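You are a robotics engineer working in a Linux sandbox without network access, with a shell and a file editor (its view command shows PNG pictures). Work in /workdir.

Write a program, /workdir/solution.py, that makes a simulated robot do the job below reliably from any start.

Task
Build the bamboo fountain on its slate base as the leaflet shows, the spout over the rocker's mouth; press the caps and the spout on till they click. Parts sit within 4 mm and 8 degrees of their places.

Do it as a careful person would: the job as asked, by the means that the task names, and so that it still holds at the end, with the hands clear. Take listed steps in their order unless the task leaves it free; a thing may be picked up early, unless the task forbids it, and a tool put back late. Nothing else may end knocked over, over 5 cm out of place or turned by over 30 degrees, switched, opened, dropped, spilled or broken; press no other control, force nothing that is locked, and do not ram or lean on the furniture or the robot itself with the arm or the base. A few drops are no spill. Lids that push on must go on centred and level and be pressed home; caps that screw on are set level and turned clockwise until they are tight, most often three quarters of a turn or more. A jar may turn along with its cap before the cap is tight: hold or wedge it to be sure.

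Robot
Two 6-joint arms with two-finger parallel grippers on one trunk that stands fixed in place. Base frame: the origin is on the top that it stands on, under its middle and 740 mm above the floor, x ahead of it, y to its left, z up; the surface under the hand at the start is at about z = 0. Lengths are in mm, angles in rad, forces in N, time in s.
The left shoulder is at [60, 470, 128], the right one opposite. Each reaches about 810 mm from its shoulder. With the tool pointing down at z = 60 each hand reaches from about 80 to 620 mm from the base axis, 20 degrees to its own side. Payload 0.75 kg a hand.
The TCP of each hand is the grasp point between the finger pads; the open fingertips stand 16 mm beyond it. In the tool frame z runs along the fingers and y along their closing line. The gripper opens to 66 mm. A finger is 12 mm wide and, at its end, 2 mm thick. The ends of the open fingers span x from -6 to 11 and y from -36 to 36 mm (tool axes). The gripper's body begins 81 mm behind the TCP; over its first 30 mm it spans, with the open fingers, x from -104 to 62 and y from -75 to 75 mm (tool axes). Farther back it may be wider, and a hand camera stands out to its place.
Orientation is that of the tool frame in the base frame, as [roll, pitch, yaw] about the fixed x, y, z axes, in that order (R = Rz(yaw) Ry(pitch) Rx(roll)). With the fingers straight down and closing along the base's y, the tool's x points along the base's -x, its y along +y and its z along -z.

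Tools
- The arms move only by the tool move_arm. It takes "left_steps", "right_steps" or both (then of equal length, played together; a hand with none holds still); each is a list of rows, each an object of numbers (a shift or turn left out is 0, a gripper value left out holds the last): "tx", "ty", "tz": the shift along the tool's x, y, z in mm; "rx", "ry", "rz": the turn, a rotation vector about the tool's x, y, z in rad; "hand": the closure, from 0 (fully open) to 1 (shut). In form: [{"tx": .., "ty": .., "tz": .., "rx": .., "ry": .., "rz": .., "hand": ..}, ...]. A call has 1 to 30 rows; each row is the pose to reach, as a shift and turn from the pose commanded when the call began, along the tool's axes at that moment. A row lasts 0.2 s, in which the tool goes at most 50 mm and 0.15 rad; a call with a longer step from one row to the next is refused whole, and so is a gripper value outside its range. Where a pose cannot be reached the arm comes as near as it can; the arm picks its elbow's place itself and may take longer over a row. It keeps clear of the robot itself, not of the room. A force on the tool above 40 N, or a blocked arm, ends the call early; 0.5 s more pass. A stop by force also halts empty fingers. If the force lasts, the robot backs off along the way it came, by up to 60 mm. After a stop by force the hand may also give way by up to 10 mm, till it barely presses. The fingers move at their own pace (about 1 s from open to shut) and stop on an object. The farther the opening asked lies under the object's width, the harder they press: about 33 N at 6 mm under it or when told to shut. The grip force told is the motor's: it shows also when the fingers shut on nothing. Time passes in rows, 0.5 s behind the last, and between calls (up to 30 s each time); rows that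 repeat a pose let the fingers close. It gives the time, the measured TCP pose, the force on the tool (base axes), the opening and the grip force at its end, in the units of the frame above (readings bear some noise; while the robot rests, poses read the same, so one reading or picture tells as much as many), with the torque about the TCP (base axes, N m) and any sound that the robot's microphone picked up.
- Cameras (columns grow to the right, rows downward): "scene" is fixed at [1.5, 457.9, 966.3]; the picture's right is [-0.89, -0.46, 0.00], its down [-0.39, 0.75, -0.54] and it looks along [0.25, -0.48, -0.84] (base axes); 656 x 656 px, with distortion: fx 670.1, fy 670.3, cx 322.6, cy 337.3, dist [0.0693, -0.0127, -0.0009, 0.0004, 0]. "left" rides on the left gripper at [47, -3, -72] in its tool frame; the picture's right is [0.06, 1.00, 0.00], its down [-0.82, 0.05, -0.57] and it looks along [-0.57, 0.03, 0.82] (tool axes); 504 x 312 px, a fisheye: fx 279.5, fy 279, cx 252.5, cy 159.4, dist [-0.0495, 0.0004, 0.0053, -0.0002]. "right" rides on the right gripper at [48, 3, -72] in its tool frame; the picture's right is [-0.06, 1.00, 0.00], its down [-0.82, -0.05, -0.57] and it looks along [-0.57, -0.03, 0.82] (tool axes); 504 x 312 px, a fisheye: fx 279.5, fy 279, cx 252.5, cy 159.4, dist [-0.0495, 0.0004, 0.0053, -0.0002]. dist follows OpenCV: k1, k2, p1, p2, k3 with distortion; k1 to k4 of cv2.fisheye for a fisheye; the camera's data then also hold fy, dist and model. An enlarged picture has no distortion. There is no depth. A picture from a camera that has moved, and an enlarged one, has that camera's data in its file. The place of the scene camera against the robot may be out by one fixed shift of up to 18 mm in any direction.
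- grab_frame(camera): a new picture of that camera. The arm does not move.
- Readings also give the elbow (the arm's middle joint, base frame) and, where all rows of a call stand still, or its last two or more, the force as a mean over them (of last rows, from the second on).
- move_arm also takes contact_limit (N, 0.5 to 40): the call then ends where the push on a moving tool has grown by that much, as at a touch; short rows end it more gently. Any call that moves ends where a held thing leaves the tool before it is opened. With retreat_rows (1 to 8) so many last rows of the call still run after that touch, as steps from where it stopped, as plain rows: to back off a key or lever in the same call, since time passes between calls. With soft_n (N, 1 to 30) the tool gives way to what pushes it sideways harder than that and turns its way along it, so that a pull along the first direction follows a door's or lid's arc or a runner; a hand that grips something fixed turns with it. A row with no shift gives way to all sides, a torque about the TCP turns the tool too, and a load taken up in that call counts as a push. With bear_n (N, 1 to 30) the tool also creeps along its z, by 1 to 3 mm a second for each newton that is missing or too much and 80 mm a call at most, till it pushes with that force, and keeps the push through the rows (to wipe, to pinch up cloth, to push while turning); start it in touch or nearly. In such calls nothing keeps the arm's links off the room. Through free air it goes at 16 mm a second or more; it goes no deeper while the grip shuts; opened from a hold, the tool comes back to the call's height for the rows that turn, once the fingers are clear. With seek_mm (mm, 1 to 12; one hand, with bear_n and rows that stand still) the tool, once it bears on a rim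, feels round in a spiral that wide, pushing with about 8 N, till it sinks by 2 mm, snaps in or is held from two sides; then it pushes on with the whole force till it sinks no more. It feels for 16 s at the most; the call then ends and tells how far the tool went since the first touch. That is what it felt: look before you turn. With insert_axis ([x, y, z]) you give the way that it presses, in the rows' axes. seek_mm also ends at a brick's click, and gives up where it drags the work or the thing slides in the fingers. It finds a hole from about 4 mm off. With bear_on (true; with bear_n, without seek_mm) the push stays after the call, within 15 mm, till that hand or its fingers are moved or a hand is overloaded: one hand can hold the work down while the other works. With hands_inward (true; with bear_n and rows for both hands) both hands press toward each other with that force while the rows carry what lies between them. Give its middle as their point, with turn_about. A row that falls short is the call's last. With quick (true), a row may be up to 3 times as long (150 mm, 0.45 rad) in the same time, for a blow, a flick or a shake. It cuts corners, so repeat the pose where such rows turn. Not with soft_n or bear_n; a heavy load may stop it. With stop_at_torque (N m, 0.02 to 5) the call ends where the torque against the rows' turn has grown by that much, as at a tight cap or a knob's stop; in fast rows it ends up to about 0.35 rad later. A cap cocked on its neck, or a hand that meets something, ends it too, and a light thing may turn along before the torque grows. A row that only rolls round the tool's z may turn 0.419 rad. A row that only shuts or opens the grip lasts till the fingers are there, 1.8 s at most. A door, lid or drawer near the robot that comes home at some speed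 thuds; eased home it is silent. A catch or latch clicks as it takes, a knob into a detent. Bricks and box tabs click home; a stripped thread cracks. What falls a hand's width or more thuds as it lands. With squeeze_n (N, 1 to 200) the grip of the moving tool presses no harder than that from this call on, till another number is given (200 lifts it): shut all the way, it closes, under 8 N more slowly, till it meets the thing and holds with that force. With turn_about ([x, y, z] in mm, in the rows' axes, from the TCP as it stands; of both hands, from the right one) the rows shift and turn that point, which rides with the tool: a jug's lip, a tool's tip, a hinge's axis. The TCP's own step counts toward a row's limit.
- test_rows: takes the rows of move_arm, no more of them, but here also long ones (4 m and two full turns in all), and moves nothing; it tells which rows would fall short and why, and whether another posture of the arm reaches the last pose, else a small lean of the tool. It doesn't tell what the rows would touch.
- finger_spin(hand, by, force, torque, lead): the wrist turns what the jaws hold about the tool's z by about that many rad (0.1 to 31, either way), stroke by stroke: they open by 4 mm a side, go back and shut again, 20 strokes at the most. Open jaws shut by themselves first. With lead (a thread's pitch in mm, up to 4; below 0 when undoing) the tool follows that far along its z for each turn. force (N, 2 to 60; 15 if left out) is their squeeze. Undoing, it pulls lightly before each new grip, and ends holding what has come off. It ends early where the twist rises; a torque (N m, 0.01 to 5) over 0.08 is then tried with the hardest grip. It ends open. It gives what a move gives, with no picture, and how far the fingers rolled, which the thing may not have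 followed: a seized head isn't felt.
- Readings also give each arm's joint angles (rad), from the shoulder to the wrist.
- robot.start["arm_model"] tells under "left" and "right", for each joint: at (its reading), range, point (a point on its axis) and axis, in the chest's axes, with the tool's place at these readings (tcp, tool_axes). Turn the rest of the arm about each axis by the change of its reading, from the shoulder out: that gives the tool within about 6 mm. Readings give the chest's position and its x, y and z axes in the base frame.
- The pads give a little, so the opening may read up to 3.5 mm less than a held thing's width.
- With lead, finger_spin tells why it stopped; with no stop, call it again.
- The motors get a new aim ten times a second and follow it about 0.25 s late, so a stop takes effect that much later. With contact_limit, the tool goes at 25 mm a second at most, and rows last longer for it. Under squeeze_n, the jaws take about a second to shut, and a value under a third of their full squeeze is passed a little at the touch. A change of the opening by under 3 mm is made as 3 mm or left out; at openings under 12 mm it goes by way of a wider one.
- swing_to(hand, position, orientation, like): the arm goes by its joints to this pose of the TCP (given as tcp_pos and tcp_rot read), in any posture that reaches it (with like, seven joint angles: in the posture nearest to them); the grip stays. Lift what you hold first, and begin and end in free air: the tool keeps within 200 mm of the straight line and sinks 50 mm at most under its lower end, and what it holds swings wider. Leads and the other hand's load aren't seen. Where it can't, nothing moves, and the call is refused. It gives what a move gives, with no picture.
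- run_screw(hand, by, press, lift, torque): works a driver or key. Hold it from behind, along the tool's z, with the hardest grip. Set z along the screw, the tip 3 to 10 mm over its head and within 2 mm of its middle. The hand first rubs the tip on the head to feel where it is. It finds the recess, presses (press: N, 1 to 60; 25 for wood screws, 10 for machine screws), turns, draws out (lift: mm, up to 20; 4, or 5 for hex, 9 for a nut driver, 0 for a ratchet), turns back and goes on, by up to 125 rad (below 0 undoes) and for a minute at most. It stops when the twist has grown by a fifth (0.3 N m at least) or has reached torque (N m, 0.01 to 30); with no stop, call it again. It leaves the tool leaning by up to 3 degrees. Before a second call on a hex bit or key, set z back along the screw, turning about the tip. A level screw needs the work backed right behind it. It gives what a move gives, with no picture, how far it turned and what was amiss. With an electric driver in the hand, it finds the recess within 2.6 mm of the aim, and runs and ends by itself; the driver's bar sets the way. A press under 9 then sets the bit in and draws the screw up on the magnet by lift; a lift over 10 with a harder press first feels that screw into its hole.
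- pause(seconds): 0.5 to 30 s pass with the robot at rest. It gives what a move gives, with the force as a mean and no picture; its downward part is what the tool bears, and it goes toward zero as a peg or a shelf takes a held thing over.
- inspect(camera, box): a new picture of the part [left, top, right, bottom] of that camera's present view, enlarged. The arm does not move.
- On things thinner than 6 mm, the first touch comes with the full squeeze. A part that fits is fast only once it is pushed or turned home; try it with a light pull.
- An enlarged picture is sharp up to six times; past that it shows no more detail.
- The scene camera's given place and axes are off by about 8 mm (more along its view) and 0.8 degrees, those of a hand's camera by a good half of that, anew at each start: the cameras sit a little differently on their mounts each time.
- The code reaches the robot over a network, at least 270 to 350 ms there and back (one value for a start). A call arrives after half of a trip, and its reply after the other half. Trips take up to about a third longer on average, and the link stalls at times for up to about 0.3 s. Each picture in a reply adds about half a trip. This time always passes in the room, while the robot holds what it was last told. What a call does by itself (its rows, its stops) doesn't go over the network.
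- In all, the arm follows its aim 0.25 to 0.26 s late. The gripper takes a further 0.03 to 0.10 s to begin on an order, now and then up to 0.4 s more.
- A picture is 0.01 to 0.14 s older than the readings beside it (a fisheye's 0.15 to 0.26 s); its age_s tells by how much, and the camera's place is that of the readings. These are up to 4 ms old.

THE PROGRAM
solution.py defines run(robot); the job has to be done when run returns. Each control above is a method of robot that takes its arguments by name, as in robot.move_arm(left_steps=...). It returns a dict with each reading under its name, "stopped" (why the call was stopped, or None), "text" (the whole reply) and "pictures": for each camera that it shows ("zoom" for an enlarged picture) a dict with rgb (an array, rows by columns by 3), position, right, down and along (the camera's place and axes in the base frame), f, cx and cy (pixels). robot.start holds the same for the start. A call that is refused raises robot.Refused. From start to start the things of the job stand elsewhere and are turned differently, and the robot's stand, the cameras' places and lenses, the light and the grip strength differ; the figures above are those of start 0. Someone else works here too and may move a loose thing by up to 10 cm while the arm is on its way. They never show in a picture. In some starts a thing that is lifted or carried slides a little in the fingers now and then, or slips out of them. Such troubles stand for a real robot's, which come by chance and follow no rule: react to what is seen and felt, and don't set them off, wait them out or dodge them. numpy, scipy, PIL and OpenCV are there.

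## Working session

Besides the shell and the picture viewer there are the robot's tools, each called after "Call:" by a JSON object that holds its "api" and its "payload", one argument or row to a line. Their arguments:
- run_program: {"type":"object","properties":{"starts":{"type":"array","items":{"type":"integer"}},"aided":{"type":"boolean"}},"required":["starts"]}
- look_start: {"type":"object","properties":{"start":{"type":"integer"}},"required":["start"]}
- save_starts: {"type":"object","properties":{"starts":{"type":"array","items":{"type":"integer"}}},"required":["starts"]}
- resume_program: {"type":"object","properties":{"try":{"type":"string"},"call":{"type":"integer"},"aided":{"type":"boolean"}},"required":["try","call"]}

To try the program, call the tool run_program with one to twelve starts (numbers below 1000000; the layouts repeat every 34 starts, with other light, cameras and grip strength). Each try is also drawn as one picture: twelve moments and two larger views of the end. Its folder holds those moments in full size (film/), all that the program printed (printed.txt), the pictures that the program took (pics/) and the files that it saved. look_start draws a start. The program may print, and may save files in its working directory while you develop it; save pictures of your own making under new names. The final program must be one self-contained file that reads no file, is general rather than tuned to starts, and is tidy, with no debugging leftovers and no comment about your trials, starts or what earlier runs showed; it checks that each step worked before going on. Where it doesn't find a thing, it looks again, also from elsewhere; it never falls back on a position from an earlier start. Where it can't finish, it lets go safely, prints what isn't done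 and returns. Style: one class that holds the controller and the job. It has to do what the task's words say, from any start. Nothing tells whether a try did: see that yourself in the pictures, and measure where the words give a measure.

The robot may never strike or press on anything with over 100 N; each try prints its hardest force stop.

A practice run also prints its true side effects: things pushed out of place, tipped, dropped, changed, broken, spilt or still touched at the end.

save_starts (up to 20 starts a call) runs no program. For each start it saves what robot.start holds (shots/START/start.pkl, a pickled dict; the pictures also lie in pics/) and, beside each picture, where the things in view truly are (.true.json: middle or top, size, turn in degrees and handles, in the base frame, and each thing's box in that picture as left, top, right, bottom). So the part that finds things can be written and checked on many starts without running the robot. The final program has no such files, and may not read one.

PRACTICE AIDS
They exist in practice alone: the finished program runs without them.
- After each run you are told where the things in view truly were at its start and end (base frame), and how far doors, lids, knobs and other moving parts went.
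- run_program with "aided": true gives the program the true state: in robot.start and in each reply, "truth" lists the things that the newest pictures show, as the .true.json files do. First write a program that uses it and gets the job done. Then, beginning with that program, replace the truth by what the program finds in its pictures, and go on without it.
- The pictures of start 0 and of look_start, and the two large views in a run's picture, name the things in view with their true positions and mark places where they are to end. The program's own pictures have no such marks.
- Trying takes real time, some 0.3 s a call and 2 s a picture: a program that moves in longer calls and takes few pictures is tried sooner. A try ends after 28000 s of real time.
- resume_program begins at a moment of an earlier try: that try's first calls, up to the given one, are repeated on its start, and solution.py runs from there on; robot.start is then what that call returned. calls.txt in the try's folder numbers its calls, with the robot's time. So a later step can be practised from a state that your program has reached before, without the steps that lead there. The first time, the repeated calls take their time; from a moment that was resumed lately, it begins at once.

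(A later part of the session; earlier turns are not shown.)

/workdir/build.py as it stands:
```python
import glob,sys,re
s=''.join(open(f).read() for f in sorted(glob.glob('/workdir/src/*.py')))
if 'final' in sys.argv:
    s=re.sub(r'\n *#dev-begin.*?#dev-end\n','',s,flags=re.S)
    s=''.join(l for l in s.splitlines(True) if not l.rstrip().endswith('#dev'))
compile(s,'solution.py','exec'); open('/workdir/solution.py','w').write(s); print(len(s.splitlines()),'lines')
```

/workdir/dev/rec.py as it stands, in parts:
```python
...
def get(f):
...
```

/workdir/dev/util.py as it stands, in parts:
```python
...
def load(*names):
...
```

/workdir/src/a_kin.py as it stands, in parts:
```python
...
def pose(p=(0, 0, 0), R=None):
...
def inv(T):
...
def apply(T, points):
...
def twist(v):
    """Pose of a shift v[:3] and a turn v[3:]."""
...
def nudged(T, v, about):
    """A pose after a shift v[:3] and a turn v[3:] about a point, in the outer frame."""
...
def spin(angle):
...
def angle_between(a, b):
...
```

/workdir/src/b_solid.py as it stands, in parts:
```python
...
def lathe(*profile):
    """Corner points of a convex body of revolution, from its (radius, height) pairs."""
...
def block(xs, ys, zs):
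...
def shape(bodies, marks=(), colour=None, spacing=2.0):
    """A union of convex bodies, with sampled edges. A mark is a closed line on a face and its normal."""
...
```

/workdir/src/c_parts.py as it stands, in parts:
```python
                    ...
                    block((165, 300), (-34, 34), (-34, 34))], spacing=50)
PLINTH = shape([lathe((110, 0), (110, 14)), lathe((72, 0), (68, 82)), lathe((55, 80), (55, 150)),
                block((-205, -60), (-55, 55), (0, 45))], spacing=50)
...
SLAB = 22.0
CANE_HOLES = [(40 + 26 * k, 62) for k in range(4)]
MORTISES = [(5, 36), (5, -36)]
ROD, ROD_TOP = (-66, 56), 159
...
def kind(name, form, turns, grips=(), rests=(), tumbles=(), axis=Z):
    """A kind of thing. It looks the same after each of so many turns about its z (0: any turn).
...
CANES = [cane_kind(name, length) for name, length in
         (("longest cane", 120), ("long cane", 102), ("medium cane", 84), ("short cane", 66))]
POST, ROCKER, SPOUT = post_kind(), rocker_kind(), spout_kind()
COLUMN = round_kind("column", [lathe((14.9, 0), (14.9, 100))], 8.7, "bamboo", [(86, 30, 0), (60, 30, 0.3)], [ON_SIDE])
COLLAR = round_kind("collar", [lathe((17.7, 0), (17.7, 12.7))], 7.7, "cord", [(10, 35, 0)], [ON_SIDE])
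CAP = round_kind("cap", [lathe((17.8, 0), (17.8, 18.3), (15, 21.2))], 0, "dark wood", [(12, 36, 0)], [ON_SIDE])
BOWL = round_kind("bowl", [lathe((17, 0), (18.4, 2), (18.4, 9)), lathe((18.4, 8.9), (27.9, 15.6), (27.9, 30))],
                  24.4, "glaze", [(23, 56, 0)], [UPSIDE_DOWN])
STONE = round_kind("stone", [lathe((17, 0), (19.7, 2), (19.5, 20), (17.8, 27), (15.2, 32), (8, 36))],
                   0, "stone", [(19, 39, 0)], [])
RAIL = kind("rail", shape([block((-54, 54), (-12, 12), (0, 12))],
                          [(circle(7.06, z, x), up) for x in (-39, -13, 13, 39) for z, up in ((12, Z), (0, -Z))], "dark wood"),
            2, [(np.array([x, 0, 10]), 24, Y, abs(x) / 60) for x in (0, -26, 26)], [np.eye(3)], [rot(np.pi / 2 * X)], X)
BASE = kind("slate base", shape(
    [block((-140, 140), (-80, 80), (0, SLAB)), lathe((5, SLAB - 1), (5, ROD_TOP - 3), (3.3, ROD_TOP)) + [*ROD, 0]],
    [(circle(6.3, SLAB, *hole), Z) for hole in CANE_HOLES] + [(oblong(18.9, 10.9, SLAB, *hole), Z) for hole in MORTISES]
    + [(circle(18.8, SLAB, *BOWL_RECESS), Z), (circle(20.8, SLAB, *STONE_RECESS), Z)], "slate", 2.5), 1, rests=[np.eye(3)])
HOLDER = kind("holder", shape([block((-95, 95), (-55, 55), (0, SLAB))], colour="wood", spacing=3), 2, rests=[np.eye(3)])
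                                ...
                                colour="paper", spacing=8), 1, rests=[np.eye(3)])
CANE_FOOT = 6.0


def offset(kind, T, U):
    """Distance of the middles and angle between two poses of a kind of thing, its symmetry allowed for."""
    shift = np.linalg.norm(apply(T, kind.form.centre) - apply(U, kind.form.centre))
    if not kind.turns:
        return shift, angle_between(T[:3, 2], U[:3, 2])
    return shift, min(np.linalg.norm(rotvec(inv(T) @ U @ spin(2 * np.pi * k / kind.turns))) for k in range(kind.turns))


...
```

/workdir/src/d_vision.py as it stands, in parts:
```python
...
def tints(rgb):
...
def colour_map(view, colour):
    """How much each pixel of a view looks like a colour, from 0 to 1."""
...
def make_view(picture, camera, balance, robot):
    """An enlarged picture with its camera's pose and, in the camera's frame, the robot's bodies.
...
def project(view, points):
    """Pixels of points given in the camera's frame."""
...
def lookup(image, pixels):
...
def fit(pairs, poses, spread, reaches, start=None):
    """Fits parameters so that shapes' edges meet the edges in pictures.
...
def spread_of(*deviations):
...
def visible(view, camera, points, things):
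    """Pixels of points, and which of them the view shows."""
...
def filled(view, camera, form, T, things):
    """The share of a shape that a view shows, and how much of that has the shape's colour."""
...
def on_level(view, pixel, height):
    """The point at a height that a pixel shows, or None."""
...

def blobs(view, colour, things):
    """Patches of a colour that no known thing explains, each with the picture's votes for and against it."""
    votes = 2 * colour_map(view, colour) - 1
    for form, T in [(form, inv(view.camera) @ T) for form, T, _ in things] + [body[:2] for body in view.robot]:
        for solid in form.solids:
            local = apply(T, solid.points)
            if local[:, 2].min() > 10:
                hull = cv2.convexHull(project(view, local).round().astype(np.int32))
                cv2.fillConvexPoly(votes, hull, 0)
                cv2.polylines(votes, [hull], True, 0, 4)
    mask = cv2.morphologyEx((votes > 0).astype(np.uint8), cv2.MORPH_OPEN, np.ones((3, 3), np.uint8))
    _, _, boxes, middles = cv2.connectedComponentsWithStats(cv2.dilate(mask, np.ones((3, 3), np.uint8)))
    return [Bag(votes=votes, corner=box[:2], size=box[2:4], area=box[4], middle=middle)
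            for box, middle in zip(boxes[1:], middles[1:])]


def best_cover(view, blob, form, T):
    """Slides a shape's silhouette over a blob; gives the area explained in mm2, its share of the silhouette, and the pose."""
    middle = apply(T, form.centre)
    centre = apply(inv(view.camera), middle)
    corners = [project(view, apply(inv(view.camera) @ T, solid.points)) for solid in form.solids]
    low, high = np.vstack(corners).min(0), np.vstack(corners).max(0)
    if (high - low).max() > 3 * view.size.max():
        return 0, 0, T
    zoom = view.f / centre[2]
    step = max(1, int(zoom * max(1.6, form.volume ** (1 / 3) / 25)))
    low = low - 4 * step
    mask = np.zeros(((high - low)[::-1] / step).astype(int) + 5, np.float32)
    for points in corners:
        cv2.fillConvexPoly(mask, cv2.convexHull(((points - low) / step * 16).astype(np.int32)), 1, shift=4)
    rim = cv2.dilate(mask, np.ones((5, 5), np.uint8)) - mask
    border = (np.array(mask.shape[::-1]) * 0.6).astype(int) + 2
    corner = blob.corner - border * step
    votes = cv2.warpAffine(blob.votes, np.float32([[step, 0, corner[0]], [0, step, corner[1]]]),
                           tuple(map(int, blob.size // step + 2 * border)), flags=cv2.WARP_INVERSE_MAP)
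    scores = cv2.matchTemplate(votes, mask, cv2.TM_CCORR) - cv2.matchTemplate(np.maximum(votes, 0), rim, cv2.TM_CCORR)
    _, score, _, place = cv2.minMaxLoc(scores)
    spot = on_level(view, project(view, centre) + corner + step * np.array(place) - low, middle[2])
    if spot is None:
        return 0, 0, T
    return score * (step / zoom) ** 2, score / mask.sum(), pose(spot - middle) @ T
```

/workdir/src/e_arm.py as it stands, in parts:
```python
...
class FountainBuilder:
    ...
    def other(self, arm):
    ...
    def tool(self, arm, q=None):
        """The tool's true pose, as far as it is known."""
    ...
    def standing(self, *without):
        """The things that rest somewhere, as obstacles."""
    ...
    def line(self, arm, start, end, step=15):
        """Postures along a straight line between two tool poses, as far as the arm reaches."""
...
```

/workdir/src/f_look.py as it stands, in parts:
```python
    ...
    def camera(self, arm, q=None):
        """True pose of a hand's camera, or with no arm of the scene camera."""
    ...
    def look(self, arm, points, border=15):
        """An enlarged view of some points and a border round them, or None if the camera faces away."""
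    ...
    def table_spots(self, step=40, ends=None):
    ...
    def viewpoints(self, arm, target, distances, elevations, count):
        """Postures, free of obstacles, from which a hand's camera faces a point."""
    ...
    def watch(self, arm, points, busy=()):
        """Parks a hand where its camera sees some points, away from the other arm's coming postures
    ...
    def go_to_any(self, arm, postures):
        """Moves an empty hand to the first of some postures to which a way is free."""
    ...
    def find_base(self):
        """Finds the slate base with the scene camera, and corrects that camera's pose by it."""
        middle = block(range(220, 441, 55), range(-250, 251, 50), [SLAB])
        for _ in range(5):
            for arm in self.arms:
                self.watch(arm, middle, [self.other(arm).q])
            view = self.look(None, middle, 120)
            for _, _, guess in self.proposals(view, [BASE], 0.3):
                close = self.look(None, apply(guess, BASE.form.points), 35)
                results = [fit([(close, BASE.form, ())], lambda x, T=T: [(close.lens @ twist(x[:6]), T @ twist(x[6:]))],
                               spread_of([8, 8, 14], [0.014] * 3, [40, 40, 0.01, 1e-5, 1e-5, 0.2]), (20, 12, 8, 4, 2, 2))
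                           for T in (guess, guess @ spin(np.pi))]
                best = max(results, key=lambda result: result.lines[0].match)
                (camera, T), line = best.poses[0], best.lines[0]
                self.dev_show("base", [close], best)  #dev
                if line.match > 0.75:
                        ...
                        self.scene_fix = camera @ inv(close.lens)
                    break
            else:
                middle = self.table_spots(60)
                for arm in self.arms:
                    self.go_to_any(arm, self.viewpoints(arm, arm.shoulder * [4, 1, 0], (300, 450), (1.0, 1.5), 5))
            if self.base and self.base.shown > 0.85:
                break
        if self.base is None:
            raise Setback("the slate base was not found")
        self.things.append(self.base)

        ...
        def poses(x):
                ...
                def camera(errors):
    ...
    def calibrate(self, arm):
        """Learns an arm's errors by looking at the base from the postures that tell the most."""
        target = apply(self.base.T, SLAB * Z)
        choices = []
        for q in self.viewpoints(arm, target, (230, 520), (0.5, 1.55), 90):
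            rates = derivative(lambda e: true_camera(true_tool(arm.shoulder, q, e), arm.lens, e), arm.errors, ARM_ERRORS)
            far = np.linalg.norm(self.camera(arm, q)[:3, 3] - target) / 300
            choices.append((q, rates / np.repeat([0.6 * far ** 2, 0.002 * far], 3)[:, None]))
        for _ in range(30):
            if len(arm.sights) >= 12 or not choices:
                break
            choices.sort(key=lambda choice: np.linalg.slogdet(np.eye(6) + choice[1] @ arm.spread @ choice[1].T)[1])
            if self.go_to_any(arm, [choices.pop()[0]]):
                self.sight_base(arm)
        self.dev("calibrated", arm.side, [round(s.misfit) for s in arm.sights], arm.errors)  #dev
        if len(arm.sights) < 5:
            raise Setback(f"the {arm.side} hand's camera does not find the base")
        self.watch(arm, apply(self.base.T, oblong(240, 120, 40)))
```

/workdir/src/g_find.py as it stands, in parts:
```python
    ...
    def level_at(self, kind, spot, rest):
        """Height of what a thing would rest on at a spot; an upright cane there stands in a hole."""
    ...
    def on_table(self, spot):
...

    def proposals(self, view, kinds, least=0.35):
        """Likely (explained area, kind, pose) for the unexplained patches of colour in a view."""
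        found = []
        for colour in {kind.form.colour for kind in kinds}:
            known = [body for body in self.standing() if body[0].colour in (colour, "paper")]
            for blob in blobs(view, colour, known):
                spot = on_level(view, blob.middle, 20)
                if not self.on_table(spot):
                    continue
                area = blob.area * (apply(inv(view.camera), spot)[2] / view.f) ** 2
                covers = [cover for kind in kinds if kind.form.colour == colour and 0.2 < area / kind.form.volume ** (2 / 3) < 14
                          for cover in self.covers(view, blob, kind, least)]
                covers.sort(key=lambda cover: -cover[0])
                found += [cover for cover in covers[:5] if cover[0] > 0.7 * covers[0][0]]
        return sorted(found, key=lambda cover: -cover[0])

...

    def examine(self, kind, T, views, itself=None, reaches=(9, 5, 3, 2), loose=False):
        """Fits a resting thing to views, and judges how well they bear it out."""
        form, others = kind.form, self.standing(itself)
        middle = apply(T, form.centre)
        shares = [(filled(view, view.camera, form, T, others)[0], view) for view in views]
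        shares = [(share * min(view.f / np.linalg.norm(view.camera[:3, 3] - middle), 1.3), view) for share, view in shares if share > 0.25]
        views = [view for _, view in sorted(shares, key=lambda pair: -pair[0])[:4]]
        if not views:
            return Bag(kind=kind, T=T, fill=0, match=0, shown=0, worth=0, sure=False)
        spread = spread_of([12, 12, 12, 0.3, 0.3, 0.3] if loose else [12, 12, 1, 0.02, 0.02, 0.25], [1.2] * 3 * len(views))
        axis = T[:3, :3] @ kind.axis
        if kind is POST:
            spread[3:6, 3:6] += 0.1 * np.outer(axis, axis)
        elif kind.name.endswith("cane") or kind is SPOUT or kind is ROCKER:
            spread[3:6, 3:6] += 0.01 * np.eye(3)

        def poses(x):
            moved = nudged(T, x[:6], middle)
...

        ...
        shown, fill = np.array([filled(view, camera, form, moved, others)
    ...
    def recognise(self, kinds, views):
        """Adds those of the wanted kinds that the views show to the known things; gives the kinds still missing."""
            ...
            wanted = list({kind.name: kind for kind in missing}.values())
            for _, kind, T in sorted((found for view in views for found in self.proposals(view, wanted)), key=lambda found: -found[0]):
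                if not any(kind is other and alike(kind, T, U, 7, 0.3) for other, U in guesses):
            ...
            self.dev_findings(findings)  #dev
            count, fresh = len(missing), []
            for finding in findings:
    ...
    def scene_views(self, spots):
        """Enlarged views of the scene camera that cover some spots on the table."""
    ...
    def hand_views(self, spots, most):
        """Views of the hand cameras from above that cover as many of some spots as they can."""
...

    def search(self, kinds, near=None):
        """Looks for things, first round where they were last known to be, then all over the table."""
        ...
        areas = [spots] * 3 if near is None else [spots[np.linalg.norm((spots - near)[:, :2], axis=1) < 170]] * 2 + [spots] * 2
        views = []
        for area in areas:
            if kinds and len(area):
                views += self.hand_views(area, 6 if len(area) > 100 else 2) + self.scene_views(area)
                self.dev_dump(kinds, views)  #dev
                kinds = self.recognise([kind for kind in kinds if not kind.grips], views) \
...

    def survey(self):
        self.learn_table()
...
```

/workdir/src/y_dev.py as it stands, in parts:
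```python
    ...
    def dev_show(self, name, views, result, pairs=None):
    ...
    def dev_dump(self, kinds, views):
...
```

View /workdir/tmp/a.png

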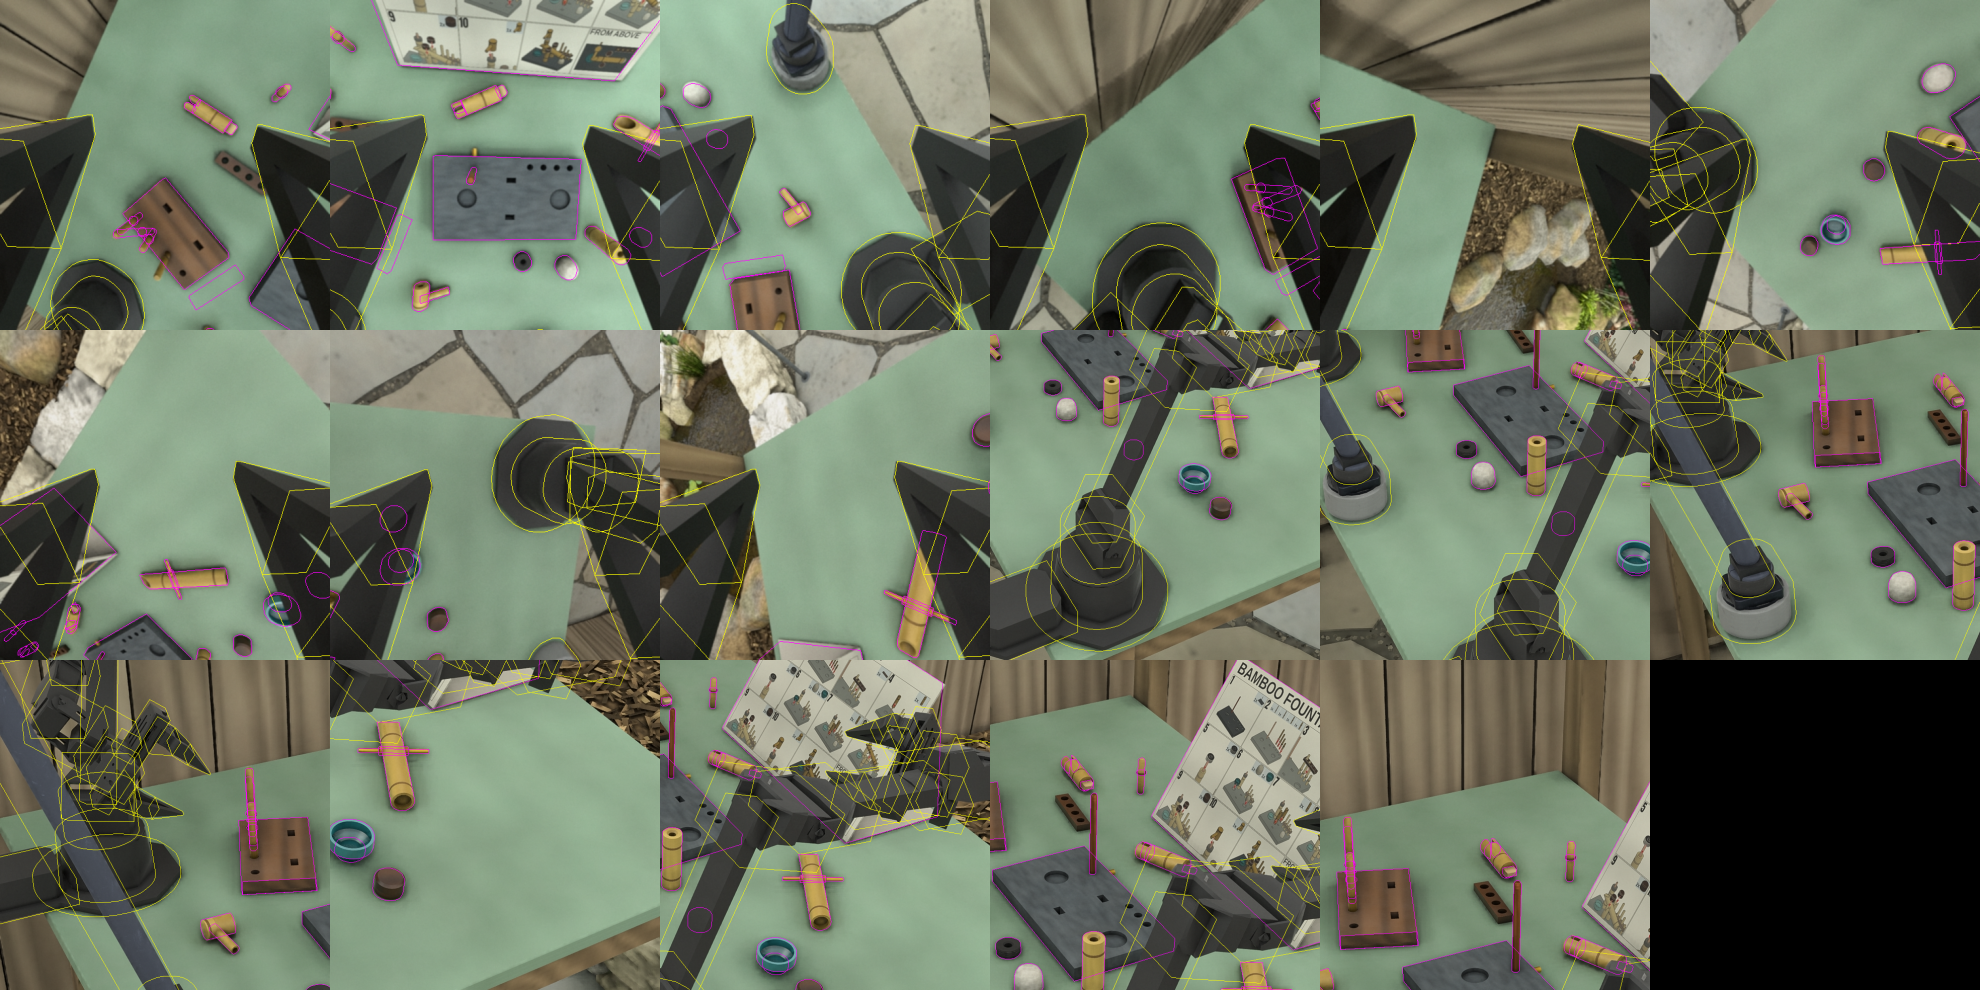

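```bash
cd /workdir && python - <<'E'
s=open('src/d_vision.py').read()
s=s.replace("step = max(1, int(zoom * max(1.6, form.volume ** (1 / 3) / 25)))","step = zoom * max(2.5, form.volume ** (1 / 3) / 15)")
s=s.replace("low = low - 4 * step","low = low - 3 * step").replace("astype(int) + 5, np.float32)","astype(int) + 4, np.float32)")
s=s.replace("border = (np.array(mask.shape[::-1]) * 0.6).astype(int) + 2","border = np.maximum(np.array(mask.shape[::-1]) - blob.size // step, 0) + 5")
s=s.replace("scores = cv2.matchTemplate(votes, mask, cv2.TM_CCORR) - cv2.matchTemplate(np.maximum(votes, 0), rim, cv2.TM_CCORR)",
 "scores = cv2.matchTemplate(np.dstack([votes, np.maximum(votes, 0)]), np.dstack([mask, -rim]), cv2.TM_CCORR)")
s=s.replace("votes = 2 * colour_map(view, colour) - 1","votes = 1.6 * colour_map(view, colour) - 0.6")
s=s.replace('''    _, _, boxes, middles = cv2.connectedComponentsWithStats(cv2.dilate(mask, np.ones((3, 3), np.uint8)))
    return [Bag(votes=votes, corner=box[:2], size=box[2:4], area=box[4], middle=middle)
            for box, middle in zip(boxes[1:], middles[1:])]''','''    _, labels, boxes, middles = cv2.connectedComponentsWithStats(cv2.dilate(mask, np.ones((3, 3), np.uint8)))
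    ground = cv2.erode(((colour_map(view, "table") > 0.5) | (boards > 0)).astype(np.uint8), np.ones((5, 5), np.uint8))
    grounded = np.unique(labels[cv2.dilate(ground, np.ones((17, 17), np.uint8)) > 0])
    return [Bag(votes=votes, corner=boxes[k, :2], size=boxes[k, 2:4], area=boxes[k, 4], middle=middles[k]) for k in grounded if k]''')
i=s.index("def blobs"); j=s.index("    mask = cv2.morphologyEx")
s=s[:i]+'''def silhouettes(view, bodies):
    """A mask of bodies whose poses are given in the camera's frame."""
    mask = np.zeros(view.rgb.shape[:2], np.uint8)
    for form, T, _ in bodies:
        for solid in form.solids:
            local = apply(T, solid.points)
            if local[:, 2].min() > 10:
                cv2.fillConvexPoly(mask, cv2.convexHull(project(view, local).round().astype(np.int32)), 1)
    return cv2.dilate(mask, np.ones((5, 5), np.uint8))


def blobs(view, colour, things):
    """Patches of a colour on the table or a board that no known thing explains, with the picture's votes for that colour."""
    bodies = [(form, inv(view.camera) @ T, margin) for form, T, margin in things]
    similar = (colour, "paper", {"dark wood": "wood", "cord": "slate"}.get(colour) if view.wary else None)
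    boards = silhouettes(view, [body for body in bodies if body[0].colour in ("wood", "slate")])
    votes = 1.6 * colour_map(view, colour) - 0.6
    votes[silhouettes(view, view.robot + [body for body in bodies if body[0].colour in similar]) > 0] = 0
'''.replace('''    similar = (colour, "paper", {"dark wood": "wood", "cord": "slate"}.get(colour) if view.wary else None)\n''','').replace("in similar",'in (colour, "paper")')+s[j:]
open('src/d_vision.py','w').write(s)

s=open('src/g_find.py').read()
i=s.index("    def proposals"); j=s.index("    def examine")
s=s[:i]+'''    def proposals(self, views, kinds):
        """Likely (kind, pose) pairs for the unexplained patches of colour in some views, the largest first."""
        found, tried = [], []
        for view, colour in itertools.product(views, sorted({kind.form.colour for kind in kinds})):
            for blob in blobs(view, colour, self.standing()):
                spot = on_level(view, blob.middle, 20)
                if not self.on_table(spot):
                    continue
                area = blob.area * (apply(inv(view.camera), spot)[2] / view.f) ** 2
                if any(view.arm is arm and colour == other and np.linalg.norm(spot - place) < 3 for arm, other, place in tried):
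                    continue
                tried.append((view.arm, colour, spot))
                covers = [cover for kind in kinds if kind.form.colour == colour and 0.3 < area / kind.form.volume ** (2 / 3) < 14
                          for cover in self.covers(view, blob, kind)]
                covers.sort(key=lambda cover: -cover[0])
                found += [cover for cover in covers[:5] if cover[0] > 0.75 * covers[0][0]]
        return [cover[1:] for cover in sorted(found, key=lambda cover: -cover[0])]

    def covers(self, view, blob, kind):
        """The best-covering poses of a kind over a blob, for each way that it can lie."""
        for rest in kind.rests + kind.tumbles:
            upright = abs(rest[2, 2]) > 0.99
            count = 24 if kind is SPOUT else 1 if upright and not kind.turns else 12
            height = apply(rest, kind.form.centre)[2]
            level = self.level_at(kind, on_level(view, blob.middle, height + SLAB / 2), rest)
            spot = on_level(view, blob.middle, height + level) - height * Z
            area, share, T = max((best_cover(view, blob, kind.form, pose(spot) @ spin(k * np.pi / 12) @ rest) for k in range(count)),
                                 key=lambda cover: cover[0])
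            if share > 0.25:
                yield area, kind, T
                if count == 12 and not (upright and kind.turns == 2):
                    yield area, kind, nudged(T, [0, 0, 0, 0, 0, np.pi], apply(T, kind.form.centre))

    def cane_guesses(self, views, kinds):
        """Canes in those holes of the holder and the base over which the views show bamboo."""
        feet = [thing.T @ pose([*hole, CANE_FOOT]) for thing in self.things
                for hole in (CANE_HOLES if thing.kind is BASE else HOLDER_HOLES if thing.kind is HOLDER else ())]
        canes = [kind for kind in kinds if kind.name.endswith("cane")]
        for T in feet if canes else ():
            shown, fill = np.array([filled(view, view.camera, CANES[-1].form, T, self.standing()) for view in views]).T
            if shown @ fill > 0.3 * shown.sum():
                yield from ((kind, T) for kind in canes)

'''+s[j:]
s=s.replace('''        views = [view for _, view in sorted(shares, key=lambda pair: -pair[0])[:4]]
''','''        views = []
        for _, view in sorted(shares, key=lambda pair: -pair[0]):
            if len(views) < 4 and all(angle_between(view.camera[:3, 3] - middle, other.camera[:3, 3] - middle) > 0.2 for other in views):
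                views.append(view)
''')
s=s.replace("for _, kind, T in sorted((found for view in views for found in self.proposals(view, wanted)), key=lambda found: -found[0]):","for kind, T in [*self.cane_guesses(views, wanted), *self.proposals(views, wanted)]:")
s=s.replace("count, fresh = len(missing), []","count = len(missing)")
i=s.index("    def search"); j=s.index("    def survey")
s=s[:i]+'''    def holder_views(self):
        """Views from both sides of the holder, whose canes may hide each other."""
        views = []
        for holder in [thing for thing in self.things if thing.kind is HOLDER]:
            target = apply(holder.T, 50 * Z)
            arm = min(self.arms, key=lambda arm: np.linalg.norm(arm.shoulder - target))
            choices = self.viewpoints(arm, target, (260, 380), (0.6, 1.1), 40)
            choices.sort(key=lambda q: self.tool(arm, q)[:3, 3] @ holder.T[:3, 1])
            for side in (choices[:5], choices[:-6:-1]):
                if self.go_to_any(arm, side):
                    views.append(self.look(arm, target[None], 130))
        return [view for view in views if view]

    def search(self, kinds, near=None):
        """Looks for things, first round where they were last known to be, then all over the table."""
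        spots = self.table_spots()
        areas = [spots] * 3 if near is None else [spots[np.linalg.norm((spots - near)[:, :2], axis=1) < 170]] * 2 + [spots] * 2
        views = []
        for area in areas:
            if kinds and len(area):
                views += self.hand_views(area, 6 if len(area) > 100 else 2) + self.scene_views(area)
                if kinds[0] is HOLDER and not self.recognise(kinds[:1], views):
                    kinds, views = kinds[1:], views + self.holder_views()
                self.dev_dump(kinds, views)  #dev
                kinds = self.recognise(kinds, views)
        return kinds

'''+s[j:]
open('src/g_find.py','w').write(s)
s=open('src/c_parts.py').read()
s=s.replace("MORTISES =","HOLDER_HOLES = [(u, v) for u in (-69, -23, 23, 69) for v in (-35, 35)]\nCANE_FOOT = 6.0\nMORTISES =",1).replace("CANE_FOOT = 6.0\n\n\ndef offset","\n\ndef offset")
s=s.replace("PLINTH = shape([lathe((110, 0), (110, 14)), lathe((72, 0), (68, 82)), lathe((55, 80), (55, 150)),","PLINTH = shape([lathe((104, 0), (104, 14)), lathe((70, 0), (62, 80)), lathe((55, 80), (55, 150)),")
open('src/c_parts.py','w').write(s)
s=open('src/f_look.py').read()
i=s.index("            for _, _, guess in self.proposals"); j=s.index("        if self.base is None:\n            raise")
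s=s[:i]+'''            guesses = [T for _, T in self.proposals([view], [BASE])[:2]]
            if guesses:
                close = self.look(None, apply(guesses[0], BASE.form.points), 45)
                results = [fit([(close, BASE.form, ())], lambda x, T=T: [(close.lens @ twist(x[:6]), T @ twist(x[6:]))],
                               spread_of([8, 8, 14], [0.014] * 3, [40, 40, 0.01, 1e-5, 1e-5, 0.2]), (30, 20, 12, 8, 4, 2, 2))
                           for T in guesses]
                best = max(results, key=lambda result: result.lines[0].match)
                (camera, T), line = best.poses[0], best.lines[0]
                self.dev_show("base", [close], best)  #dev
                shown = filled(close, camera, BASE.form, T, ())[0] * (line.match > 0.75)
                if shown > most_shown:
                    most_shown, self.base, self.scene_fix = shown, Bag(kind=BASE, T=T, built=True), camera @ inv(close.lens)
                    middle = apply(T, block(range(-140, 141, 40), range(-80, 81, 40), [SLAB]))
            if most_shown > 0.85:
                break
            for arm in self.arms:
                self.go_to_any(arm, self.viewpoints(arm, arm.shoulder * [4, 1, 0], (300, 450), (1.0, 1.5), 5))
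'''+s[j:]
s=s.replace('''        for _ in range(5):
            for arm in self.arms:
                self.watch(arm, middle''','''        most_shown = 0
        for _ in range(5):
            for arm in self.arms:
                self.watch(arm, middle''')
s=s.replace("if len(arm.sights) >= 12","if len(arm.sights) >= 11")
open('src/f_look.py','w').write(s)
E
cd dev; cat > t3.py <<'E'
from rec import *
V=pickle.load(open('../tmp/pv.pkl','rb'))
def bal(rgb): F=tints(rgb)[::4,::4].reshape(-1,3); return np.median(F[(F[:,0]<-.1)&(F[:,1]<0)],0)
B={}
for s,t,pic,C,h in V: B.setdefault((s,h),[]).append(bal(pic['rgb']))
B={k:np.nanmedian(v,0) for k,v in B.items()}
K={'catch bowl':BOWL,'knocking stone':STONE,'corded collar':COLLAR,'fence rail':RAIL,'post cap':CAP,'bamboo column':COLUMN,'short cane':CANES[3]}
S={}
def add(v,kind,T,others=()):
    px,sh=visible(v,v.camera,apply(T,kind.form.filling),others)
    if sh.sum()>20: F=lookup(tints(v.rgb),px[sh][None])[0]-v.balance; S.setdefault(kind.name,[]).append(F[np.hypot(F[:,0],F[:,1])>.1])
for s,t,pic,C,h in V:
    if t['name'] in K:
        v=make_view(pic,C,B[s,h],[]); k=K[t['name']]; T=pose([*t['centre'][:2],0])@spin(np.radians(t['yaw']))
        o=fit([(v,k.form,())],lambda x:[(C,T@twist(x))],spread_of([5]*3,[.02]*3),(6,3,2))
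        if o.lines[0].match>.7: add(v,k,o.poses[0][1])
b,kinds,views=get('../runs/009_start1/search037.pkl')
for v in views:
    add(v,RAIL,pose([485,328,0])@spin(np.radians(83)))
    for t in b.things:
        if t.kind is not RAIL: add(v,t.kind,t.T,b.standing(t))
for k,v in S.items(): v=np.vstack(v); print('%-12s'%k,len(v),*[np.round(np.percentile(v[:,i],[4,50,96]),2) for i in range(3)],np.round(np.corrcoef(v.T)[[0,0,1],[1,2,2]],1))
E
OMP_NUM_THREADS=1 python t3.py
```

```text
short cane   6552 [0.15 0.32 0.38] [-0.5  -0.41 -0.2 ] [-1.06 -0.44  0.07] [-0.7  0.4 -0.3]
bowl         7410 [-0.96 -0.31  0.03] [0.11 0.19 0.23] [-0.96 -0.46  0.02] [-0.3  0.6 -0.1]
column       6653 [0.25 0.31 0.38] [-0.49 -0.43 -0.29] [-0.83 -0.13  0.11] [-0.6 -0.2  0.2]
collar       5389 [0.14 0.18 0.2 ] [0.1  0.13 0.16] [-1.91 -1.03 -0.86] [0.8 0.4 0.2]
cap          10802 [0.19 0.35 0.45] [-0.15  0.02  0.09] [-1.36 -0.82 -0.58] [0.1 0.3 0.7]
rail         5229 [0.17 0.38 0.54] [-0.26 -0.09  0.09] [-1.95 -0.94 -0.32] [-0.6 -0.2  0.7]
stone        5985 [0.16 0.18 0.2 ] [0.06 0.09 0.11] [-0.4   0.08  0.26] [0.6 0.5 0.8]
holder       2850 [0.37 0.42 0.45] [-0.21 -0.1  -0.05] [-1.22 -0.65 -0.45] [-0.2 -0.   0.2]
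post         3880 [0.27 0.33 0.38] [-0.5  -0.4  -0.17] [-0.69 -0.21 -0.02] [-0.6  0.1 -0.1]
long cane    1214 [0.29 0.36 0.4 ] [-0.55 -0.48 -0.3 ] [-1.12 -0.4  -0.22] [-0.6 -0.3 -0.2]
medium cane  1960 [0.32 0.37 0.39] [-0.55 -0.49 -0.32] [-1.03 -0.34 -0.12] [-0.7 -0.4 -0. ]
slate base   3194 [0.08 0.1  0.12] [0.15 0.18 0.19] [-1.22 -0.55 -0.43] [-0.9 -0.2  0.2]
leaflet      1186 [0.13 0.17 0.26] [-0.08  0.08  0.12] [-0.79 -0.01  0.21] [-0.6 -0.1  0.4]
rocker       2714 [0.28 0.33 0.37] [-0.54 -0.41 -0.29] [-0.84 -0.11  0.08] [-0.6 -0.2  0.3]
spout        3629 [0.29 0.33 0.36] [-0.49 -0.38 -0.31] [-0.75 -0.11  0.05] [-0.6 -0.1  0.5]
```

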